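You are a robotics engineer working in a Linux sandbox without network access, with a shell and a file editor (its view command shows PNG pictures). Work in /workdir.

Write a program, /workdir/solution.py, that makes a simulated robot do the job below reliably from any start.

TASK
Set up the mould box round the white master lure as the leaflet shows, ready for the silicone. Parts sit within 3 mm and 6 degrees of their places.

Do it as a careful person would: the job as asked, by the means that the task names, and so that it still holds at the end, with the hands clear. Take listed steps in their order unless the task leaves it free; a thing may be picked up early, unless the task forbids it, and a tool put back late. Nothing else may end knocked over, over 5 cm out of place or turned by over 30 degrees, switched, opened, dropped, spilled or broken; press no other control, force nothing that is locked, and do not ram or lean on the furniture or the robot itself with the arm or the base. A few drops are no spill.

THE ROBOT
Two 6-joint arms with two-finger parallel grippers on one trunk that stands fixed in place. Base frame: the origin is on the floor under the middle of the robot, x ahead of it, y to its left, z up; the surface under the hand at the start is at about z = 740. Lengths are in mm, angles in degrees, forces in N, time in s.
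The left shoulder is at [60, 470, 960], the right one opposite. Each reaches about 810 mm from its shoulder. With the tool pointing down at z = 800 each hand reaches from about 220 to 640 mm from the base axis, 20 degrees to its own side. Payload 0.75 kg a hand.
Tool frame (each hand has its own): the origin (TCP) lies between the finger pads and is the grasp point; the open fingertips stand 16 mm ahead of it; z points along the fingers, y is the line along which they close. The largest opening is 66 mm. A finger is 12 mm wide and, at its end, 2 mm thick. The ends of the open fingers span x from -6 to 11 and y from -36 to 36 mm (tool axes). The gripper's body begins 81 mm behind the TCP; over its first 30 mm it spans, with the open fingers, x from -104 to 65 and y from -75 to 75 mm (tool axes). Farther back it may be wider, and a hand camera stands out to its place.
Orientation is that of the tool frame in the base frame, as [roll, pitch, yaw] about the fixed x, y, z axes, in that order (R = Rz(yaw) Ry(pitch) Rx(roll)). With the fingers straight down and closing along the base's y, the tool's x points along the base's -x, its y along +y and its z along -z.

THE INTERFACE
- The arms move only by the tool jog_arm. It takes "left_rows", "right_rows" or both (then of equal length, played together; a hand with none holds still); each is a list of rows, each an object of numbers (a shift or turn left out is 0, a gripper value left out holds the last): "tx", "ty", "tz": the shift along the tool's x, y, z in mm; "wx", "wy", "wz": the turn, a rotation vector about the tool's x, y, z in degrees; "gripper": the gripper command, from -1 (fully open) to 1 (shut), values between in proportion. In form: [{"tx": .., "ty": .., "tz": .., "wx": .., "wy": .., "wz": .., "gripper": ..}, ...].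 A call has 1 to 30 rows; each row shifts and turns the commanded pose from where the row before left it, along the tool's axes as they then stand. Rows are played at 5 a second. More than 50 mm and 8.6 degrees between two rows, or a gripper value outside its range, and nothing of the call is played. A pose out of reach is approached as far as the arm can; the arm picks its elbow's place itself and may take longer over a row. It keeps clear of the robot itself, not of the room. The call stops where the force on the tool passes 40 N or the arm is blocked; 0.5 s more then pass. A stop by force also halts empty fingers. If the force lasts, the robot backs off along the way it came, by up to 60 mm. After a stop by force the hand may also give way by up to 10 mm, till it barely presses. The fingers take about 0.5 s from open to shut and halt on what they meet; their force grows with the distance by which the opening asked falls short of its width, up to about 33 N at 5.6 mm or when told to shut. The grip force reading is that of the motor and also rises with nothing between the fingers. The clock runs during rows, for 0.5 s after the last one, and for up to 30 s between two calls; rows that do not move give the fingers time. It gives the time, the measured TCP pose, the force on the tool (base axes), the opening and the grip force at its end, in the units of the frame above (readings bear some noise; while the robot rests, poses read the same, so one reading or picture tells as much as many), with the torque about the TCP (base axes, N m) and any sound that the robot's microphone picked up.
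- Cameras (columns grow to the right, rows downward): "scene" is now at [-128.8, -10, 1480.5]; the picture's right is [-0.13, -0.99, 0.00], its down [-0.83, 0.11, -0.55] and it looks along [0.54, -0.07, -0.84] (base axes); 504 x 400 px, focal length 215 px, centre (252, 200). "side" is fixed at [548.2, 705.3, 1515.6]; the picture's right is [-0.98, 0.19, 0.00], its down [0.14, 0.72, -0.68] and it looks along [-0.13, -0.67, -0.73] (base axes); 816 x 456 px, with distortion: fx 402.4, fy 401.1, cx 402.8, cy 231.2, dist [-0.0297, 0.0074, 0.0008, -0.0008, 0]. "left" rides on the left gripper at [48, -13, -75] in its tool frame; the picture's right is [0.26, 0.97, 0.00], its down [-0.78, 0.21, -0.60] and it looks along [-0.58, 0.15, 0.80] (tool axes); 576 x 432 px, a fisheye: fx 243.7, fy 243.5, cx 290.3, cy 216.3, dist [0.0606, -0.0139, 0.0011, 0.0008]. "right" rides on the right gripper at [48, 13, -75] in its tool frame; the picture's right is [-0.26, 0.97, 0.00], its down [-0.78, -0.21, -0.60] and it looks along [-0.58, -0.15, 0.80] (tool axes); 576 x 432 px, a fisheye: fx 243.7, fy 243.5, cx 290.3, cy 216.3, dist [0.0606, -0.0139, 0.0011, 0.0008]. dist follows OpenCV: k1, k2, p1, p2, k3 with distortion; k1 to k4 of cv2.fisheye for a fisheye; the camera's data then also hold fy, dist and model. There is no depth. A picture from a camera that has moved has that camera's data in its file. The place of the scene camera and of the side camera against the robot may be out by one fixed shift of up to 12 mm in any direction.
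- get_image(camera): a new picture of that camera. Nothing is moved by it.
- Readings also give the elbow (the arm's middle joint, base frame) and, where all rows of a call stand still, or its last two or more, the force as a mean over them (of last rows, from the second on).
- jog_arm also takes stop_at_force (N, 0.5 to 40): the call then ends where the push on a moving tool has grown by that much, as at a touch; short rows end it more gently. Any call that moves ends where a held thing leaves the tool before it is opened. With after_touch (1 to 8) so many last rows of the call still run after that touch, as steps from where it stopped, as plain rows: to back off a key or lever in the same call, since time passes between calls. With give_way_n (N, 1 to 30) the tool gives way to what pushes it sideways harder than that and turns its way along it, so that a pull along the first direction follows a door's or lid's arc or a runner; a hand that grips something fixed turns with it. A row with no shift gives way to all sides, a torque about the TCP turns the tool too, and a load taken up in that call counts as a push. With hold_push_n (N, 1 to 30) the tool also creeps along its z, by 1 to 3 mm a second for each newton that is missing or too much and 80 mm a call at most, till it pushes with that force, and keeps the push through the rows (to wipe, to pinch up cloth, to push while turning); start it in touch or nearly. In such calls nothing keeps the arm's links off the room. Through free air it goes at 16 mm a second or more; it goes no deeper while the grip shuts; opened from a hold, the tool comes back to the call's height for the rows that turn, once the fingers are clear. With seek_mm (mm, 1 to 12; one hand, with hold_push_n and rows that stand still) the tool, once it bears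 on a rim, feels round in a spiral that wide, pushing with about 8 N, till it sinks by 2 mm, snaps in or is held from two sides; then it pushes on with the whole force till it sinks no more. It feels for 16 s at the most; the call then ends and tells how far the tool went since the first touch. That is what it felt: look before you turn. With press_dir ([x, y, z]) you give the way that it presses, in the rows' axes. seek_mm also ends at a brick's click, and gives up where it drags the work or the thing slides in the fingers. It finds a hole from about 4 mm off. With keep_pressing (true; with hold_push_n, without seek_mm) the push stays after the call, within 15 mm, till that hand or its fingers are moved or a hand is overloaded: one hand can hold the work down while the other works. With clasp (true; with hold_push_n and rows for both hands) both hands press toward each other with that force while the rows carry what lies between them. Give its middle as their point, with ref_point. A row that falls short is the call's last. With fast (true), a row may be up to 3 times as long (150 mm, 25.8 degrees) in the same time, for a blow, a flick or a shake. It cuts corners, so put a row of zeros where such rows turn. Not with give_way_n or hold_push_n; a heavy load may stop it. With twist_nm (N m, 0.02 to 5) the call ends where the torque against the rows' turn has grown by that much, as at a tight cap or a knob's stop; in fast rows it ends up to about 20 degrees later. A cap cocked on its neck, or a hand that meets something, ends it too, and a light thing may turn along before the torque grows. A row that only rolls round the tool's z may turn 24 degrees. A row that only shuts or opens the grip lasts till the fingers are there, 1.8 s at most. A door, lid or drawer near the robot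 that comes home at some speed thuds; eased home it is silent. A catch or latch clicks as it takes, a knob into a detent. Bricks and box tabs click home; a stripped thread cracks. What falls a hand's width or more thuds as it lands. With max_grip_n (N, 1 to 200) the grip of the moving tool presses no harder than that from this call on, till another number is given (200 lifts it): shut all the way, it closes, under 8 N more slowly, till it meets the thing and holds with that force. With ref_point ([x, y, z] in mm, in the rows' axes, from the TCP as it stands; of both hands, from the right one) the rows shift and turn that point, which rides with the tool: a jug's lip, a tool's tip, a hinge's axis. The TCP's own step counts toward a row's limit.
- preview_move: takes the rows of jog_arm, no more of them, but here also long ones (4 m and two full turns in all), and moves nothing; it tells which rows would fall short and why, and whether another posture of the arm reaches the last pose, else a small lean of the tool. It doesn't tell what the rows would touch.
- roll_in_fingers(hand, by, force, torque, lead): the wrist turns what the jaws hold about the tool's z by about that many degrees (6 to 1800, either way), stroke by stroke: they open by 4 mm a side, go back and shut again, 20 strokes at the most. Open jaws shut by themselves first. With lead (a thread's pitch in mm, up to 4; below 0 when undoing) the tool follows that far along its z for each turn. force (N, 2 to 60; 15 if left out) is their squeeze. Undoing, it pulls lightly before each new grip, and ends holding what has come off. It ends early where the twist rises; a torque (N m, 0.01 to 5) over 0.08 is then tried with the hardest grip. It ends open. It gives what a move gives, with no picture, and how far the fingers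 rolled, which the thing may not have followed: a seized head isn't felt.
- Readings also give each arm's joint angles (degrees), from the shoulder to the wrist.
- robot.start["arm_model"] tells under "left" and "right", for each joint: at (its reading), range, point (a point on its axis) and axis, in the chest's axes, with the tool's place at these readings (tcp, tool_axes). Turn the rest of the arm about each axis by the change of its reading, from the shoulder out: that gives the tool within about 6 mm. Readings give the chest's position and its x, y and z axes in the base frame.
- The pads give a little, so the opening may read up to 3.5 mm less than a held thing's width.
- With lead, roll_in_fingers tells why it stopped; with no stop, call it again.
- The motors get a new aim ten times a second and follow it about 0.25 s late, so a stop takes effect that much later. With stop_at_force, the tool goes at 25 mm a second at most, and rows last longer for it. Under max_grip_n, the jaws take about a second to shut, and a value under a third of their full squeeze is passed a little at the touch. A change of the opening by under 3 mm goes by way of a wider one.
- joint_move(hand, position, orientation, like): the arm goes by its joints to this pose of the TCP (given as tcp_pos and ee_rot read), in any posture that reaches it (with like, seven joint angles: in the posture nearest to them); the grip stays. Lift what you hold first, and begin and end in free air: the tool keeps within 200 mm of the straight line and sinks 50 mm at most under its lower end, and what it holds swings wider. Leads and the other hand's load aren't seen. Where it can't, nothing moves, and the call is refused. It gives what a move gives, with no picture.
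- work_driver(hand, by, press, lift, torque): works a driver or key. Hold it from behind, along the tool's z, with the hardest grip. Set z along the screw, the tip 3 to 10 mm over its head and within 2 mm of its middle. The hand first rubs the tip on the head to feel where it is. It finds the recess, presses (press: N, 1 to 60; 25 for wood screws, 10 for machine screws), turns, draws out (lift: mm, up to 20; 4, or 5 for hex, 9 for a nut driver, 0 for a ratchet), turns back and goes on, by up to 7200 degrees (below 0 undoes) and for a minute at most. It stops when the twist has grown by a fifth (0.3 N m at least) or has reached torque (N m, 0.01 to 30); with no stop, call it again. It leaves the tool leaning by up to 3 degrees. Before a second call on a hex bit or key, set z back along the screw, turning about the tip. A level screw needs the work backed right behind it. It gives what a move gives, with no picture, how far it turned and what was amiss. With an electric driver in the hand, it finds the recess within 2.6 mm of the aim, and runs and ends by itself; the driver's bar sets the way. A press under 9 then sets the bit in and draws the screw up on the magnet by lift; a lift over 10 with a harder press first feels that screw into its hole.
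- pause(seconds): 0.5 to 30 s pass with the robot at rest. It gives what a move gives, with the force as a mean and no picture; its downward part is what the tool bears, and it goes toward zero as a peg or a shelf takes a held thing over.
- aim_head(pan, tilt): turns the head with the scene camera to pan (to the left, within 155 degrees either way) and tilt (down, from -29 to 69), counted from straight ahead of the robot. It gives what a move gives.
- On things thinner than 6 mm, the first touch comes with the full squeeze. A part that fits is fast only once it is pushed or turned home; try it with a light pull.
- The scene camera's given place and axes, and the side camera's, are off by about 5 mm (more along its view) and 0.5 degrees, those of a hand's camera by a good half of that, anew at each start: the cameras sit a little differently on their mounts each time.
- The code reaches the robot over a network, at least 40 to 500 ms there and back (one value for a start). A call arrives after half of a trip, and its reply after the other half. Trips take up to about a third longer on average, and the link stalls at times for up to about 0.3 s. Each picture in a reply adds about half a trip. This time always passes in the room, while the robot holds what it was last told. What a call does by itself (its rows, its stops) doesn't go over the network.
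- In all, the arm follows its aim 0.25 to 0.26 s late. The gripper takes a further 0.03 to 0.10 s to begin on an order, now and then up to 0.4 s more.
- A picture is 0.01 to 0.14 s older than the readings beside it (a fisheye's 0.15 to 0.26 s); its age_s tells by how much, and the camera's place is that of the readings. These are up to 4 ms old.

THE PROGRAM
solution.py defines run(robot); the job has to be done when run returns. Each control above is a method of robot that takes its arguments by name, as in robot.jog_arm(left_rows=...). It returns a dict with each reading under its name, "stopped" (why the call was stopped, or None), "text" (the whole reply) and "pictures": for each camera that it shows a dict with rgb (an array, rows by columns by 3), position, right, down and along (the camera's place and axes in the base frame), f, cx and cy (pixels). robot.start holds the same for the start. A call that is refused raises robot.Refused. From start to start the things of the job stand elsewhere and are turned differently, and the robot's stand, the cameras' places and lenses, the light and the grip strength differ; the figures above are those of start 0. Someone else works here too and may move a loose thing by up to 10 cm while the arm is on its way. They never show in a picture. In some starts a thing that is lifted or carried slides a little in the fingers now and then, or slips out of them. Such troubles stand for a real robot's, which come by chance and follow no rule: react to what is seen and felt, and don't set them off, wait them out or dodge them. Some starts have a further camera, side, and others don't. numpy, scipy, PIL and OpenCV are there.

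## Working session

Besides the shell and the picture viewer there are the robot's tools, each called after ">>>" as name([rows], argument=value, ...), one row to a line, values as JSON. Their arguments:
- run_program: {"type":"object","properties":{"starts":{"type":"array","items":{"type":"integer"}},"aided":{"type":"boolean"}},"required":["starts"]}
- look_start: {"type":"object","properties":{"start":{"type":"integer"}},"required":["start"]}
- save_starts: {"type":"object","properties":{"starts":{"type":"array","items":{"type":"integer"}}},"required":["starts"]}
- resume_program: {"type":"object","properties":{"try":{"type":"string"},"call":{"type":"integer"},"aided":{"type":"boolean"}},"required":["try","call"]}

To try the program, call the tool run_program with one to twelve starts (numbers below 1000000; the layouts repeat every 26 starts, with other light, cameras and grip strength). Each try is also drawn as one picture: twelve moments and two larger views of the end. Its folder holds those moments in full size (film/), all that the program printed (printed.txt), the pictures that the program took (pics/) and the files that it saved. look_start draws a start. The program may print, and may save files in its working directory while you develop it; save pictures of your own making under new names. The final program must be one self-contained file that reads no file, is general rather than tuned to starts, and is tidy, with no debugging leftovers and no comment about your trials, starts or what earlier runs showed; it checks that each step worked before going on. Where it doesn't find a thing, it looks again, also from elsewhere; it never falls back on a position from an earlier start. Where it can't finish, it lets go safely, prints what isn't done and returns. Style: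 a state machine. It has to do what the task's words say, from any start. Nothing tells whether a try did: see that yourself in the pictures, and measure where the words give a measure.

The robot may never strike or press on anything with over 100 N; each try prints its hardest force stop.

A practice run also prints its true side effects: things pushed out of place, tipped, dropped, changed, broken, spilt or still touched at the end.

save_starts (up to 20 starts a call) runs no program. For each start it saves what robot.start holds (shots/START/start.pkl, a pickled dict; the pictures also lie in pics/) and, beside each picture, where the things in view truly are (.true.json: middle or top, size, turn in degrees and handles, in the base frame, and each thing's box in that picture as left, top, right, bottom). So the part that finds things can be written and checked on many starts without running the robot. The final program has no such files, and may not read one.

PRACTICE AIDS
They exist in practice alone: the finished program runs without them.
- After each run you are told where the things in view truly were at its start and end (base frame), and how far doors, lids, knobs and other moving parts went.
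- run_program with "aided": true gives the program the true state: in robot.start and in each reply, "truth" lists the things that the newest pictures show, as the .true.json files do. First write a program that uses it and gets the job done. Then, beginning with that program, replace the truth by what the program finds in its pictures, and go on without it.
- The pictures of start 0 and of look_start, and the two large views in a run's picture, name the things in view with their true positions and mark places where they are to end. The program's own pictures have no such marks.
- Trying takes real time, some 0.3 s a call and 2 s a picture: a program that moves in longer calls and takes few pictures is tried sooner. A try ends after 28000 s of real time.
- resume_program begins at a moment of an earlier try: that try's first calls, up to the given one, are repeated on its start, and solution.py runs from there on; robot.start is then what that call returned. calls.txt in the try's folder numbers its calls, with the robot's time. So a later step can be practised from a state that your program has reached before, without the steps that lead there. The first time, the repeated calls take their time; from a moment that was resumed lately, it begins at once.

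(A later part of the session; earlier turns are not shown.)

```bash
cd /workdir && grep -v -e hover -e 'sink ' runs/012_start2/log.txt | sed -n '7,26p' | sed -e 's/hold \[/h[/' -e 's/  */ /g' | cut -c1-330; echo; awk '/CHOOSE post/{f=1} f' runs/012_start5/log.txt | grep -v -e hover -e APPROACH | sed -e 's/hold \[/h[/' -e 's/  */ /g' | cut -c7-150; python3 tmp/ev.py 012_start8 31 34 36 41 59 67 r=130
```

```text
 90.6 c43 short wall [ 461 -307 777] t0; short wall [ 458 -417 777] t0; long wall [ 524 -364 777] t0; long wall [ 589 -366 777] t0; bed [369 266 757] t0; lure [688 402 751] t4; wedge [290 253 749] t0; peg [491 174 759] t0; peg [519 99 750] t0; peg [601 162 745] t86; peg [612 254 750] t0; post [ 611 -155 770] t0; post [ 578 -192 
 90.6 c43 CHOOSE bed [368.7 266.4 756.7] -> [0.0 0.0] l tilt20 o66[ 0 0 -1] l tilt20 o66[ 0 0 -1]
 121.9 c45 APPROACH GRASP p19 0.93/273 [369.5 266.8 757.2] [368.0, 267.0, 757.0]
 132.4 c53 GRASP p21 h[ 1.3 0.0 -0.3 -0.1 0.0 -0.0] 0.89/272 o57.6 F 32.3
 139.2 c55 obs p22 [-1.7 1.5 39.4 0.8 0.1 0.0] 1.00/29 h[ 1.5 0.0 -0.5 -0.3 0.2 0.0] 0.86/271 o57.6 TRUE [-2.0 2.0 38.0] t1
 141.8 c57 obs p23 [-0.3 1.0 7.2 -0.2 0.2 0.2] 0.99/92 h[ 1.5 -0.0 -0.5 -0.3 0.1 0.0] 0.94/271 o57.6 TRUE [-2.0 1.0 6.0] t1
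 150.1 c62 obs p24 [-0.1 -0.5 2.9 -0.1 0.1 0.0] 0.96/94 h[ 1.5 -0.0 -0.6 -0.3 0.3 0.0] 0.92/271 o57.6 TRUE [-1.0 -1.0 3.0] t1
 158.4 c67 obs p25 [ 0.9 -0.5 1.7 -0.1 -0.1 -0.0] 0.97/92 h[ 1.5 -0.0 -0.6 -0.4 0.1 0.1] 0.91/271 o57.6 TRUE [ 0.0 -1.0 1.0] t0
 164.7 c71 obs p26 [ 0.5 -0.6 2.9 -0.2 0.1 -0.0] 0.98/93 h[ 1.6 -0.0 -0.6 -0.4 0.3 0.1] 0.94/271 o57.6 TRUE [-1.0 -1.0 3.0] t1
 172.8 c76 obs p27 [ 2.2 -1.3 2.5 -0.4 -0.4 -0.0] 0.97/91 h[ 1.5 -0.0 -0.6 -0.3 0.2 0.0] 0.93/271 o57.6 TRUE [ 1.0 -1.0 2.0] t1
 181.3 c81 obs p28 [ 0.5 -0.1 0.2 0.1 -0.2 0.0] 0.98/101 h[ 1.5 -0.0 -0.6 -0.4 0.4 0.0] 0.93/271 o57.6 TRUE [0.0 0.0 0.0] t0
 186.6 c84 CHECK p29 0.97/263 [-0.6 0.0 -0.0 -0.0 -0.0 0.1] TRUE [ 0.0 -1.0 0.0] t0
 186.6 c84 CHOOSE post [ 646.7 -430.7 749.1] -> [103.0 32.0] r tilt-22 o36[0 0 3] r tilt70 o36[0 0 3] l tilt0 o36[ 0 0 13] l tilt0 o30[ 0 0 13]
 201.4 c87 APPROACH GRASP p30 0.50/93 [ 649.6 -431.2 749.1] [659.0, -424.0, 750.0]
 212.2 c95 GRASP p32 h[ 6.3 -0.4 2.1 -0.5 -5.9 -1.0] 0.56/98 o19.2 F 32.4
 225.1 c99 ! jog_arm None right hand out of reach, approached as far as the arm can: row 3 (row 3: the arm would meet the robot's body; short by 3.0 mm and 1.0 degrees) / right joints allow a turn about the tool's z of: [40.0, -10.0]
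 225.1 c99 SET_DOWN SETBACK the hand was stopped p33
 227.8 c101 RECOVER CARRY p33
 232.4 c104 ! jog_arm None right hand out of reach, approached as far as the arm can: row 3 (row 3: the arm would meet the robot's body; short by 7.0 mm and 0.0 degrees) / right joints allow a turn about the tool's z of: [40.0, 0.0]
 232.4 c104 SET_DOWN SETBACK the hand was stopped p34

 c205 CHOOSE post [ 625.9 -192.8 770.4] -> [103.0 -32.0] r tilt15 o36[ 0 0 13] r tilt15 o30[ 0 0 13]
 c215 GRASP p62 h[-2.3 0.0 -3.4 -0.2 -0.7 0.4] 0.74/176 o19.1 F 32.8
 c217 obs p63 [-2.3 1.3 44.9 0.2 0.5 0.2] 0.96/102 h[-2.4 0.0 -3.1 -0.5 -0.4 0.3] 0.70/174 o19.1 TRUE [-1.6 1.1 45.8] t0
 c219 obs p64 [ 0.8 1.7 32.3 0.2 -0.2 0.4] 0.99/99 h[-2.6 -0.1 -2.9 -0.3 -0.4 0.0] 0.76/177 o19.1 TRUE [ 1.4 1.1 32.8] t0
 c223 sink [-0.4 0.7 -1.2 -0.2 0.2 0.1] F [2.1, 3.4, 10.4]
 c226 CHECK p65 0.73/154 [-0.0 -0.0 -0.0 -0.0 -0.0 -0.0] TRUE [ 0.4 0.1 -0.2] t0
 c226 CHOOSE post [ 515.0 -121.1 770.8] -> [103.0 32.0] r tilt5 o36[ 0 0 13] r tilt5 o30[ 0 0 13]
 c236 GRASP p68 h[ 0.0 0.4 -0.3 0.3 -0.3 0.0] 0.64/174 o19.3 F 32.8
 c238 obs p69 [-3.2 0.7 46.1 0.2 0.4 0.0] 0.97/77 h[-0.3 0.1 -0.1 -0.1 -0.3 -0.2] 0.79/172 o19.3 TRUE [-1.8 0.7 46.8] t1
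 c240 obs p70 [ 0.1 0.7 30.9 0.1 0.4 -0.0] 0.94/75 h[-0.4 -0.0 0.2 -0.2 -0.4 -0.2] 0.75/174 o19.3 TRUE [ 2.2 -0.3 31.8] t0
 c245 sink [-0.2 0.2 10.3 0.1 0.0 0.2] F [0.5, 2.5, 5.2]
 c246 obs p71 [-0.4 -0.3 9.5 -1.9 0.7 -1.4] 0.93/53 h[-0.6 -0.0 1.0 -0.6 1.6 1.4] 0.73/148 o19.3 TRUE [ 1.2 -0.3 10.8] t0
 c250 sink [-0.1 0.5 9.8 -0.1 0.0 0.2] F [-2.1, -0.1, 6.7]
 c251 obs p72 [-0.0 0.5 9.6 -0.1 0.1 0.1] 0.93/53 h[-0.6 -0.0 1.0 -0.7 1.7 1.5] 0.66/142 o19.3 TRUE [ 1.2 -0.3 10.8] t2
 c256 sink [-0.0 1.8 8.9 0.5 -0.1 -0.0] F [-3.6, -2.4, 15.5]
 c257 obs p73 [-0.2 1.7 9.0 0.3 0.1 0.2] 0.93/57 h[-0.7 -0.1 0.9 -0.9 1.8 1.3] 0.70/152 o19.3 TRUE [ 1.2 0.7 10.8] t1
 c260 sink [0.1 0.9 9.6 0.1 0.2 0.2] F [-8.7, -12.5, 2.6]
 c261 obs p74 [ 0.5 0.9 9.8 -0.3 0.5 0.3] 0.96/59 h[-0.7 -0.1 0.8 -1.0 2.1 1.1] 0.72/145 o19.3 TRUE [ 2.2 -0.3 11.8] t0
 c265 sink [-0.1 -1.8 23.3 -0.2 0.2 -0.1] F [-6.6, -13.2, 4.4]
 c266 obs p75 [-0.1 -1.9 23.2 -0.3 0.1 0.2] 0.95/72 h[-0.7 -0.2 0.8 -0.9 2.1 0.8] 0.71/169 o19.3 TRUE [ 1.2 -2.3 24.8] t0
 c271 sink [-0.1 0.6 9.5 0.2 0.0 0.2] F [1.0, 2.6, 4.7]
 c272 obs p76 [-0.2 0.7 9.5 0.2 0.0 0.3] 0.95/53 h[-0.7 -0.1 0.8 -1.0 2.2 0.8] 0.70/146 o19.3 TRUE [ 1.2 -0.3 10.8] t1
 c276 sink [-0.4 1.6 -1.8 -0.1 0.1 0.1] F [-0.4, -0.6, 8.3]
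 c279 CHECK p77 0.70/163 [-0.0 -0.0 -0.0 -0.0 -0.0 -0.0] TRUE [ 1.2 0.7 -0.2] t0
 c279 CHOOSE post [ 430.8 -518.1 770.2] -> [-103.0 -32.0] r tilt-0 o36[ 0 0 13] r tilt0 o30[ 0 0 13]
 c289 GRASP p80 h[-0.9 0.1 -1.0 0.2 0.3 0.2] 0.68/175 o19.3 F 33.1
 c291 obs p81 [-3.6 1.4 42.1 0.1 0.1 -0.2] 0.94/119 h[-0.6 0.1 -0.4 0.3 0.2 0.2] 0.68/180 o19.3 TRUE [-5.2 1.3 42.8] t0
 c293 obs p82 [-0.9 0.2 30.9 0.2 -0.1 -0.3] 0.93/114 h[-0.7 0.0 -0.2 0.3 0.1 0.2] 0.67/159 o19.3 TRUE [-1.2 0.3 31.8] t0
 c299 sink [-0.4 -0.1 -1.2 -0.0 0.3 -0.2] F [-5.3, -3.4, 4.7]
 c302 CHECK p83 0.70/159 [-0.0 -0.0 -0.0 -0.0 -0.0 -0.0] TRUE [-1.2 -0.7 -0.2] t0
 c302 CHOOSE post [ 498.2 -446.6 779.4] -> [-103.0 32.0] r tilt0 o36[ 0 0 13] r tilt0 o30[ 0 0 13]
 c312 GRASP p86 h[-0.3 0.2 -0.8 -0.8 -0.0 0.3] 0.76/172 o19.3 F 33.1
 c314 obs p87 [-1.5 -0.2 46.1 -0.4 0.6 0.3] 0.79/133 h[-0.4 -0.0 -0.7 -1.3 0.5 -0.0] 0.73/173 o19.3 TRUE [-1.4 -0.1 46.8] t1
 c316 obs p88 [-0.4 1.6 31.0 -0.2 0.6 -0.1] 0.87/134 h[-0.6 -0.1 -0.4 -1.4 0.7 -0.1] 0.77/173 o19.3 TRUE [-0.4 0.9 32.8] t1
 c319 sink [ 0.5 1.4 9.6 0.4 0.0 -0.2] F [-2.9, 0.3, 12.9]
 c320 obs p89 [ 0.4 1.3 9.3 0.3 0.3 -0.3] 0.92/134 h[-0.7 -0.1 -0.2 -1.6 0.7 0.0] 0.75/163 o19.3 TRUE [ 0.6 0.9 10.8] t0
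 c323 sink [-0.1 0.2 -1.4 -0.1 0.1 -0.3] F [0.6, 1.5, 4.6]
 c326 CHECK p90 0.72/170 [-0.0 -0.0 -0.0 -0.0 -0.0 -0.0] TRUE [-0.4 -0.1 -0.2] t0
 c326 CHOOSE long wall [ 599.0 -357.6 777.0] -> [ 0.0 -32.0] r tilt0 o21[ 0 0 10] r tilt0 o15[ 0 0 10]
 c336 GRASP p93 h[-0.5 -0.5 3.0 -0.9 -5.8 -0.6] 0.91/87 o4.0 F 33.0
 c338 obs p94 [-0.1 0.1 64.4 -0.1 -0.1 0.0] 0.99/47 h[-0.5 -0.5 2.9 -0.9 -5.7 -0.6] 0.97/87 o4.0 TRUE [-0.9 0.7 67.8] t6
 c340 obs p95 [-2.4 0.5 56.6 -0.3 0.3 -0.0] 0.99/83 h[-0.5 -0.4 2.9 -0.8 -5.4 -0.6] 0.97/87 o4.0 TRUE [-1.9 1.7 58.8] t6
 c344 sink [ 1.4 0.1 49.9 0.2 -0.4 0.0] F [3.1, 2.3, 7.3]
 c345 obs p96 [ 1.5 0.2 49.7 0.5 -0.9 -0.5] 1.00/43 h[-0.5 -0.4 3.1 -0.4 -5.8 0.0] 0.96/89 o4.0 TRUE [ 2.1 1.7 52.8] t2
 c353 sink [ 0.4 -0.1 0.1 -0.0 0.1 0.3] F [3.5, 2.0, 5.3]
 c356 CHECK p97 0.95/156 [-0.0 -0.0 -0.0 -0.0 -0.0 -0.0] TRUE [1.1 1.7 0.8] t0
 c356 CHOOSE long wall [ 534.0 -357.5 777.0] -> [ 0.0 32.0] r tilt0 o21[ 0 0 10] r tilt0 o15[ 0 0 10]
 c366 GRASP p100 h[ 0.1 -0.3 3.4 -0.9 -5.9 -0.6] 0.96/88 o4.0 F 32.5
 c368 obs p101 [-1.7 -3.1 61.2 -0.3 0.3 -0.1] 0.92/58 h[ 0.1 -0.3 3.4 -0.8 -5.7 -0.6] 0.88/85 o4.0 TRUE [64.9 -3.7 0.8] t0
 c370 obs p102 [ 0.9 -1.9 59.4 -0.6 0.1 0.7] 0.75/77 h[ 0.1 -0.2 3.4 -0.8 -5.5 -0.7] 0.80/86 o4.0 TRUE [ 1.9 1.3 63.8] t6
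 c374 sink [ 1.5 1.0 50.8 0.5 -0.5 -0.1] F [1.6, 1.6, 6.2]
 c375 obs p103 [ 1.3 1.1 50.8 0.6 -0.2 -0.3] 0.54/45 h[ 0.1 -0.1 3.4 -1.1 -5.6 -0.5] 0.94/89 o4.0 TRUE [ 1.9 4.3 55.8] t3
 c381 sink [-1.3 -0.5 0.9 -0.0 0.1 0.0] F [-1.0, -0.2, 6.5]
 c384 CHECK p104 0.95/151 [-0.0 -0.0 -0.0 -0.0 -0.0 -0.0] TRUE [-0.1 1.3 0.8] t0
 c384 CHOOSE short wall [ 469.1 -302.5 777.0] -> [103.0 0.0] r tilt5 o21[ 0 0 10] r tilt5 o15[ 0 0 10]
 c394 GRASP p107 h[-0.2 0.1 -1.7 -0.0 -0.1 0.5] 0.72/113 o3.8 F 33.5
 c396 obs p108 [ 0.2 0.1 61.8 0.2 0.6 1.3] 0.73/129 h[-0.1 0.2 -1.7 -0.1 0.4 0.1] 0.69/114 o3.8 TRUE [ 1.3 0.4 61.8] t0
 c398 obs p109 [ 0.0 0.7 60.5 0.3 0.5 0.4] 0.71/121 h[-0.1 0.2 -1.6 -0.1 0.8 0.0] 0.76/114 o3.8 TRUE [ 1.3 0.4 60.8] t0
 c404 sink [ 0.2 1.1 0.9 0.1 -0.0 -0.1] F [3.0, 4.9, 11.0]
 c407 CHECK p110 0.97/34 [-0.0 -0.0 -0.0 -0.0 -0.0 -0.0] TRUE [1.3 0.4 0.8] t0
 c407 CHOOSE short wall [ 469.0 -412.5 777.0] -> [-103.0 0.0] r tilt0 o21[ 0 0 10] r tilt0 o15[ 0 0 10]
 c415 TIME UP
```

View /workdir/tmp/a.png

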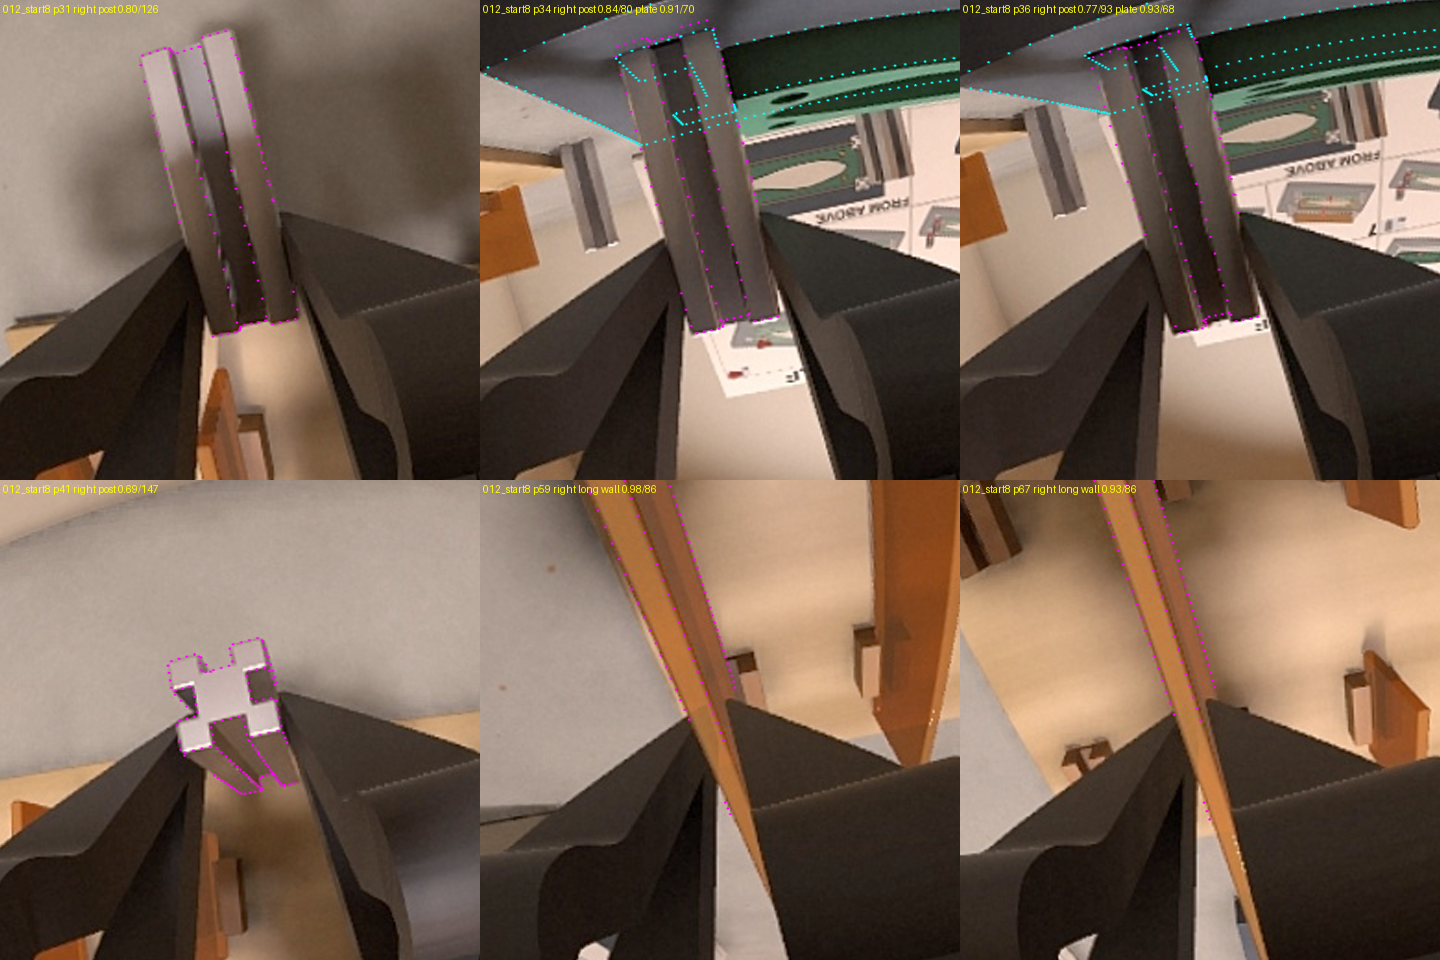

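```bash
cd /workdir && wc -l parts/*.py && cat build.sh
```

```text
  163 parts/10_math.py
  143 parts/20_shapes.py
   99 parts/25_parts.py
  171 parts/30_vision.py
  157 parts/40_scene.py
  150 parts/50_arm.py
   73 parts/55_calibration.py
  208 parts/57_finder.py
  206 parts/60_planner.py
  368 parts/70_job.py
   79 parts/90_dev.py
 1817 total
#!/bin/bash
cd /workdir; if [ "$1" = final ]; then cat parts/[0-8]*.py > solution.py; else cat parts/[0-9]*.py > solution.py; echo "DEV.update($1)" >> solution.py; fi; python3 -m py_compile solution.py && wc -l solution.py
```

```bash
cd /workdir && cat parts/00*.py parts/10_math.py parts/20_shapes.py parts/25_parts.py
```

```text
import collections
import copy
import enum
import itertools

import cv2
import numpy as np
from scipy.ndimage import gaussian_filter1d
from scipy.optimize import least_squares, linear_sum_assignment
from scipy.spatial import ConvexHull
from scipy.spatial.transform import Rotation

cv2.setNumThreads(1)
RNG = np.random.default_rng(0)

# ---------------------------------------------------------------- poses (mm, degrees)

X, Y, Z = np.eye(3)
norm = np.linalg.norm


def unit(v):
    return v / (norm(v, axis=-1, keepdims=True) + 1e-12)


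def rot(w):
    return cv2.Rodrigues(np.radians(np.asarray(w, float)))[0]


def rx(a):
    return rot(X * a)


def ry(a):
    return rot(Y * a)


def rz(a):
    return rot(Z * a)


def rotvec(R):
    return np.degrees(Rotation.from_matrix(R).as_rotvec())


def pose(R=None, p=(0, 0, 0)):
    T = np.eye(4)
    if R is not None:
        T[:3, :3] = R
    T[:3, 3] = p
    return T


def shift(*p):
    return pose(None, np.hstack(p))


def inv(T):
    return pose(T[:3, :3].T, -T[:3, :3].T @ T[:3, 3])


def apply(T, points):
    return np.asarray(points, float) @ T[:3, :3].T + T[:3, 3]


def step(d):
    """The pose that shifts by d[:3] and turns by d[3:]."""
    return pose(rot(d[3:]), d[:3])


def gap(A, B):
    """The step that leads from pose A to pose B, in A's axes."""
    D = inv(A) @ B
    return np.r_[D[:3, 3], rotvec(D[:3, :3])]


def nudge(T, d):
    """T shifted and turned about its own origin, along the base's axes."""
    return pose(rot(d[3:]) @ T[:3, :3], T[:3, 3] + d[:3])


def heading(v):
    return np.degrees(np.arctan2(v[1], v[0]))


def angle(a, b):
    return np.degrees(np.arccos(np.clip(unit(a) @ unit(b), -1, 1)))


def wrap(a):
    return (a + 180.) % 360. - 180.


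def turn_onto(a, b):
    """The least rotation that takes direction a to direction b."""
    return rot(unit(np.cross(a, b)) * angle(a, b))


# ---------------------------------------------------------------- the arms' kinematics

HANDS = {'left': -1, 'right': 1}
DOWN = np.diag([-1., 1, -1])
UPPER_ARM, ELBOW_BEND, FOREARM, WRIST_TO_TCP = 305.85, 11.225, 300., 199.75


def shoulder(hand):
    return np.array([60., -470. * HANDS[hand], 960.])


def links(hand, q):
    """The tool's pose, each joint's axis, and a point on each axis."""
    s, base = HANDS[hand], shoulder(hand)
    waist = rz(s * q[0])
    fore = waist @ ry(q[1] + q[2])
    rolled = fore @ rz(s * q[3])
    R = rolled @ ry(q[4]) @ rz(s * q[5])
    elbow = base + waist @ ry(q[1] + ELBOW_BEND)[:, 2] * UPPER_ARM
    wrist = elbow + fore[:, 2] * FOREARM
    axes = np.array([s * Z, waist[:, 1], waist[:, 1], s * fore[:, 2], rolled[:, 1], s * R[:, 2]])
    return pose(R, wrist + R[:, 2] * WRIST_TO_TCP), axes, np.array([base, base, elbow, wrist, wrist, wrist])


def forward(hand, q):
    return links(hand, q)[0]


def inverse(hand, T):
    """Joint angles for one tool pose or a stack of them; the elbow is straight where a pose is out of reach."""
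    s = HANDS[hand]
    w = T[..., :3, 3] - T[..., :3, 2] * WRIST_TO_TCP - shoulder(hand)
    c = np.clip(((w * w).sum(-1) - UPPER_ARM ** 2 - FOREARM ** 2) / (2 * UPPER_ARM * FOREARM), -1, 1)
    bend, waist = np.arccos(c), np.arctan2(w[..., 1], w[..., 0])
    lean = (np.arctan2(np.hypot(w[..., 0], w[..., 1]), w[..., 2])
            - np.arctan2(FOREARM * np.sin(bend), UPPER_ARM + FOREARM * c))
    across = np.stack([-np.sin(waist), np.cos(waist), 0 * waist], -1)
    fore = np.stack([np.cos(waist) * np.sin(lean + bend), np.sin(waist) * np.sin(lean + bend), np.cos(lean + bend)], -1)
    M = np.stack([np.cross(across, fore), across, fore], -2) @ T[..., :3, :3]
    q = np.stack([s * waist, lean, bend, s * np.arctan2(M[..., 1, 2], M[..., 0, 2]),
                  np.arccos(np.clip(M[..., 2, 2], -1, 1)), s * np.arctan2(M[..., 2, 1], -M[..., 2, 0])], -1)
    return np.degrees(q) + (0, -ELBOW_BEND, ELBOW_BEND, 0, 0, 0)


def strain(q, slack=0.):
    """How awkward postures are; infinite beyond the joints' ranges, at full stretch or with a straight wrist."""
    waist, lean, elbow, roll, pitch, spin = np.moveaxis(q, -1, 0)
    fold = 110 + 8 * np.cos(np.radians(spin))
    room = np.min([115 - np.abs(waist), 66 - lean, elbow - 26, 150 - elbow, 125 - np.abs(roll), pitch - 18, fold - pitch,
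                   166 - np.abs(spin)], 0)
    cost = (np.maximum(48 - elbow, 0) / 18) ** 2 + (np.maximum(40 - pitch, 0) / 18) ** 2 + .3 * (spin / 170) ** 4
    return np.where(room + slack > 0, cost, np.inf)


def gravity_load(hand, q):
    """The torque (N m) that the arm's own weight puts on each joint."""
    T, axes, points = links(hand, q)
    masses = ((1, .8, .3 * points[1] + .7 * points[2]), (2, .75, .4 * points[2] + .6 * points[3]),
              (5, .75, apply(T, (-20, 0, -100))))
    load = np.zeros(6)
    for last, mass, at in masses:
        load[:last + 1] += (np.cross(at - points, -9.81e-3 * mass * Z) * axes).sum(1)[:last + 1]
    return load


# ---------------------------------------------------------------- shapes

class Solid:
    """A convex piece of a shape."""

    def __init__(self, points):
        hull = ConvexHull(np.asarray(points, float))
        self.planes = np.unique(hull.equations.round(4), axis=0)
        self.points = hull.points[hull.vertices]
        self.middle = (self.points.min(0) + self.points.max(0)) / 2
        self.radius = norm(self.points - self.middle, axis=1).max()

    def distance(self, points):
        return (points @ self.planes[:, :3].T + self.planes[:, 3]).max(-1)

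    def hides(self, eye, points, grow=0.):
        """Which of the points lie behind this solid as seen from the eye."""
        hidden = np.zeros(len(points), bool)
        near = norm(np.cross(unit(points - eye), self.middle - eye), axis=1) < self.radius + 3 * abs(grow)
        if near.any():
            a = self.planes[:, :3] @ eye + self.planes[:, 3] - grow
            b = points[near] @ self.planes[:, :3].T + self.planes[:, 3] - grow
            t = a / (a - b + 1e-12)
            enter = np.where(a > 0, np.where(b < 0, t, 9), 0).max(1)
            hidden[near] = enter < np.where((a <= 0) & (b > 0), t, 1).min(1)
        return hidden


def block(xs, ys, zs):
    return Solid(list(itertools.product(xs, ys, zs)))


def rectangle(x, y, at=(0, 0)):
    return np.array([(x, -y), (x, y), (-x, y), (-x, -y)], float) + at


def circle(radius, at=(0, 0), count=16):
    a = np.arange(count) * 2 * np.pi / count
    return radius * np.c_[np.cos(a), np.sin(a)] + at


def crease(a, b, face, other, spacing=2.5):
    """Samples along an edge: point, direction and the normals of the faces that meet there."""
    a, b = np.asarray(a, float), np.asarray(b, float)
    count = max(1, int(round(norm(b - a) / spacing)))
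    along = (np.arange(count)[:, None] + .5) / count
    return np.hstack([a + along * (b - a), np.tile(np.r_[unit(b - a), face, other], (count, 1))])


def rim(outline, z, face=Z, spacing=2.5):
    """The creases round an anticlockwise outline; a clockwise one is the rim of a hole."""
    ends = np.c_[outline, np.full(len(outline), z)]
    return np.vstack([crease(a, b, face, unit(np.cross(b - a, Z)), spacing) for a, b in zip(ends, np.roll(ends, -1, 0))])


def prism(outline, low, high, spacing=2.5, upright_spacing=2.5):
    outline = np.asarray(outline, float)
    sides = unit(np.cross(np.c_[np.roll(outline, -1, 0) - outline, np.zeros(len(outline))], Z))
    upright = [crease((*p, low), (*p, high), a, b, upright_spacing)
               for p, a, b in zip(outline, sides, np.roll(sides, 1, 0)) if np.cross(b, a)[2] > .5]
    return np.vstack([rim(outline, high, Z, spacing), rim(outline, low, -Z, spacing), *upright])


def apply_to_creases(T, creases):
    return np.hstack([apply(T, creases[:, :3]), (creases[:, 3:].reshape(-1, 3) @ T[:3, :3].T).reshape(-1, 9)])


def polyhedron(points, spacing=1.5):
    """The creases of the convex body round the points."""
    hull = ConvexHull(points)
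    faces = hull.equations[:, :3]
    return np.vstack([crease(*hull.points[np.delete(hull.simplices[i], k)], faces[i], faces[j], spacing)
                      for i, around in enumerate(hull.neighbors) for k, j in enumerate(around)
                      if i < j and faces[i] @ faces[j] < .9999])


def skin_of(rings):
    """Pairs of neighbouring points, each with its normal, on the smooth body through a stack of closed rings."""
    normals = unit(np.cross(np.roll(rings, -1, 1) - np.roll(rings, 1, 1), np.gradient(rings, axis=0)))
    grid = np.dstack([rings, normals])
    return np.vstack([np.dstack([grid, np.roll(grid, 1, 1)]).reshape(-1, 12),
                      np.dstack([grid[1:, ::4], grid[:-1, ::4]]).reshape(-1, 12)])


class Shape:
    """What a thing looks like and the room it takes: creases, a smooth skin, convex solids."""

    def __init__(self, solids, creases=(), skin=()):
        self.solids = solids
        self.creases = np.vstack([np.zeros((0, 12)), *creases])
        self.skin = np.vstack([np.zeros((0, 12)), *skin])
        self.corners = np.vstack([s.points for s in solids])
        self.radius = norm(self.corners, axis=1).max()

    def hides(self, eye, points, grow=0.):
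        return np.any([s.hides(eye, points, grow) for s in self.solids], 0)

    def outline(self, eye):
        """Points and directions of the edges seen from the eye, and which of them border the background."""
        c = self.creases
        sight = unit(eye - c[:, :3])
        front = np.c_[(sight * c[:, 6:9]).sum(1), (sight * c[:, 9:]).sum(1)]
        sharp = (c[:, 6:9] * c[:, 9:]).sum(1) < .8
        seen = (front.max(1) > .02) & (sharp | (front.min(1) < 0) | (c[:, 6:9] == c[:, 9:]).all(1))
        a, b = (((eye - self.skin[:, i:i + 3]) * self.skin[:, i + 3:i + 6]).sum(1) for i in (0, 6))
        grazed = a * b < 0
        share = (a[grazed] / (a - b)[grazed])[:, None]
        contour = self.skin[grazed, :6] * (1 - share) + self.skin[grazed, 6:] * share
        points = np.vstack([c[seen, :3], contour[:, :3]])
        outward = np.vstack([c[seen, 6:9] + c[seen, 9:], contour[:, 3:]])
        along = np.vstack([c[seen, 3:6], unit(np.cross(eye - contour[:, :3], contour[:, 3:]))])
        along[(np.cross(along, points - eye) * outward).sum(1) < 0] *= -1
        border = np.r_[front[seen].min(1) < 0, np.ones(grazed.sum(), bool)]
        clear = ~self.hides(eye, points, -.4)
        return points[clear], along[clear], border[clear]


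def finger_solids(side):
    """One finger, with the inner face of its tip at y = 0."""
    blade = [(-1.2, 0, 16), (9, 0, 16), (-1.2, 1.5, 16), (9.4, 1.5, 16),
             (-27, 7, -57.5), (20, 5.4, -39.5), (21, 24.5, -41.5), (-8, 28, -59.5), (20, 7.5, -59.5)]
    knuckle = [(x, y, z) for x, z in circle(10.5, (17.5, -51), 12) for y in (7, 28.5)]
    root = list(itertools.product((-22, 19.5), (7.3, 29), (-57.5, -82)))
    return [Solid(np.array(points) * (1, side, 1)) for points in (blade, knuckle, root)]


FINGERS = {side: Shape(finger_solids(side)) for side in (1, -1)}
TIP = np.array([4., 0, 16])


def finger_poses(tool, opening):
    return [(FINGERS[side], tool @ shift(0, side * opening / 2, 0)) for side in (1, -1)]


def finger_outline(opening):
    """The finger edges that stand out against the background in the hand's own camera."""
    lines = []
    for side in (1, -1):
        edges = [((-2.94, .52, 10.5), (-24.7, 6.48, -51.5)), ((9.83, 1.55, 12.5), (16.85, 16.64, -22.5))]
        lines += [crease(*((np.array(e) + (0, opening / 2, 0)) * (1, side, 1)), X, X, 1.5) for e in edges]
    return Shape([block((0, 1), (0, 1), (90, 91))], lines)


# ---------------------------------------------------------------- the parts, each about its own middle

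TABLE, BOARD = 740., 749.
PLATE_TOP, RECESS_DEPTH, SOCKET_DEPTH = 11.25, 2.3, 11.
SOCKETS = [(x, y) for x in (103, -103) for y in (32, -32)]
BED_TOP, HOLE_DEPTH, POCKET_DEPTH = 8., 8.5, 6.
BED_RISE = 2 * BED_TOP - RECESS_DEPTH
HOLES = [(x, y) for x in (-79, 66.2) for y in (19, -19)]
CAVITY_X = [-84.5, -83, -80, -76, -70, -62, -54, -45, -35, -25, -12, 0, 15, 30, 45, 58, 62, 65]
CAVITY_LEFT = [1.2, 3.5, 7.2, 9.9, 12.3, 14.7, 16.6, 18.6, 20.6, 21.2, 20.1, 18.4, 15.2, 11.8, 8.5, 5.5, 4.2, 1.8]
CAVITY_RIGHT = [-.8, -2.8, -5.5, -7.8, -11, -14.4, -16.4, -17.1, -17.5, -17.6, -17.2, -16.8, -14.6, -12, -9.6, -7.1, -5.4, -2.4]


def plate_shape():
    top, floor = PLATE_TOP, PLATE_TOP - RECESS_DEPTH
    solids = [block((-135, 135), (-60, 60), (-top, top - SOCKET_DEPTH)), block((-92.5, 92.5), (-29.5, 29.5), (0, floor)),
              block((-100.5, 100.5), (-21.5, 21.5), (0, floor))]
    creases = [prism(rectangle(135, 60), -top, top, 4)]
    for s in (1, -1):
        solids += [block((-135, 135), (s * 42.5, s * 60), (0, top)), block((s * 113.5, s * 135), (-60, 60), (0, top)),
                   block((-92.5, 92.5), (s * 29.5, s * 60), (0, top)), block((s * 100.5, s * 135), (-21.5, 21.5), (0, top))]
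        for a, b, inward in (((-90, 29.5), (90, 29.5), -Y), ((100.5, -20), (100.5, 20), -X)):
            a, b = s * np.array(a), s * np.array(b)
            creases += [crease((*a, floor), (*b, floor), s * inward, s * inward, 4),
                        crease((*a, top), (*b, top), -s * inward, -s * inward, 4)]
    for x, y in SOCKETS:
        edge = rim(rectangle(10.5, 10.5, (x, y))[::-1], top)
        creases.append(edge[(np.abs(edge[:, 0]) > 100.5) | (np.abs(edge[:, 1]) > 29.5)])
    return Shape(solids, creases)


def bed_shape():
    corner = [(100, 21), (92.1, 21), (92.1, 29)]
    half = [(x, -y) for x, y in corner[::-1]] + corner
    cavity = list(zip(CAVITY_X, CAVITY_LEFT)) + list(zip(CAVITY_X, CAVITY_RIGHT))[::-1]
    pocket = [(69.2, 4.7), (98.5, 10.6), (98.5, -10.6), (69.2, -4.7)]
    holes = [cavity, pocket] + [circle(5, at)[::-1] for at in HOLES]
    return Shape([block((-100, 100), (-21, 21), (-8, 8)), block((-92.1, 92.1), (-29, 29), (-8, 8))],
                 [prism(half + [(-x, -y) for x, y in half], -8, 8, 3)] + [rim(np.array(h), BED_TOP, Z, 3) for h in holes])


def lure_shape():
    x = np.r_[-83.9, -83.5, np.arange(-82.5, 64, 2), 64.4, 64.9]
    left, right = (np.interp(x, CAVITY_X, side) for side in (CAVITY_LEFT, CAVITY_RIGHT))
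    half, a = np.maximum((left - right) / 2 - .9, .4)[:, None], np.arange(24) * np.pi / 12
    rings = np.stack([x[:, None] + 0 * a, (left + right)[:, None] / 2 + half * np.cos(a), .54 * half * np.sin(a)], -1)
    rings -= LURE_AT
    return Shape([Solid(rings[i:j:4, ::3].reshape(-1, 3) * (1, .92, .92)) for i, j in ((1, 46), (45, 78))],
                 skin=[skin_of(rings)])


def wedge_shape():
    points = np.array([(x, side * y, z - 9.5) for side in (1, -1) for x, y, z in (
        (-14, 3.8, 0), (14, 10, 0), (-14, 3.7, 10), (14, 10, 11), (-12.9, 2.5, 13.9), (12.3, 7.8, 18.6))])
    return Shape([Solid(points)], [polyhedron(points)])


def peg_shape():
    def ring(radius, z):
        return np.c_[circle(radius), np.full(16, z)]
    shoulder_rim = rim(circle(4.15), 8.4)
    shoulder_rim[:, 6:9] = unit(shoulder_rim[:, 9:] + .7 * Z)
    return Shape([Solid(np.vstack([ring(4, -10.5), ring(4.15, 8.4), ring(2.6, 10.5)]))],
                 [rim(circle(4), -10.5, -Z), shoulder_rim, rim(circle(2.6), 10.5)],
                 [skin_of(np.array([ring(4 + .15 * k, -10 + 18 * k) for k in np.linspace(0, 1, 13)]))])


def post_shape():
    side = [(9.85, -9.85), (9.85, -3.2), (5.4, -3.2), (5.4, 3.2), (9.85, 3.2)]
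    outline = [(rz(90 * k) @ (x, y, 0))[:2] for k in range(4) for x, y in side]
    bars = [block((s * 3.2, s * 9.85), (t * 3.2, t * 9.85), (-31, 31)) for s in (1, -1) for t in (1, -1)]
    return Shape([block((-5.4, 5.4), (-5.4, 5.4), (-31, 31))] + bars, [prism(outline, -31, 31, 1.5, 4)])


def wall_shape(half):
    points = np.array([(s * x, t * y, z) for s in (1, -1) for t in (1, -1) for z in (25, -25)
                       for x, y in ((half - 1.3, 2.3), (half, 1.3))])
    return Shape([Solid(points)], [polyhedron(points, 2.5)])


def board_shape(fittings):
    """A wooden board, its top at z = 0, with blocks (x, y, half length, half width, height) on it."""
    boxes = [((0, 0, 145, 120), -9, 0)] + [(f[:4], 0, f[4]) for f in fittings]
    return Shape([block((x - a, x + a), (y - b, y + b), (low, high)) for (x, y, a, b), low, high in boxes],
                 [prism(rectangle(a, b, (x, y)), low, high, 4) for (x, y, a, b), low, high in boxes])


LURE_AT = np.array([-9.5, 1.7, 0])
PLATE, BED = plate_shape(), bed_shape()
LURE, WEDGE, PEG, POST = lure_shape(), wedge_shape(), peg_shape(), post_shape()
LONG_WALL, SHORT_WALL = wall_shape(97), wall_shape(26)
PARTS_BOARD = board_shape([(100, 0, 15, 90, 7)])
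WALLS_BOARD = board_shape([(-85, 0, 21, 105, 7)] + [(x + side * 7, end * y, 4, 15, 12) for side in (1, -1) for end in (1, -1)
                                                    for x, y in ((-15, 55), (50, 60), (115, 60))])
LANDMARKS = {'plate': PLATE, 'parts board': PARTS_BOARD, 'walls board': WALLS_BOARD}
RACK = [(kind, pose(rz(-90), (x, y, 28))) for kind, x, y in (
    ('short wall', -15, 55), ('short wall', -15, -55), ('long wall', 50, 0), ('long wall', 115, 0))]

cat: 'parts/00*.py': No such file or directory
```

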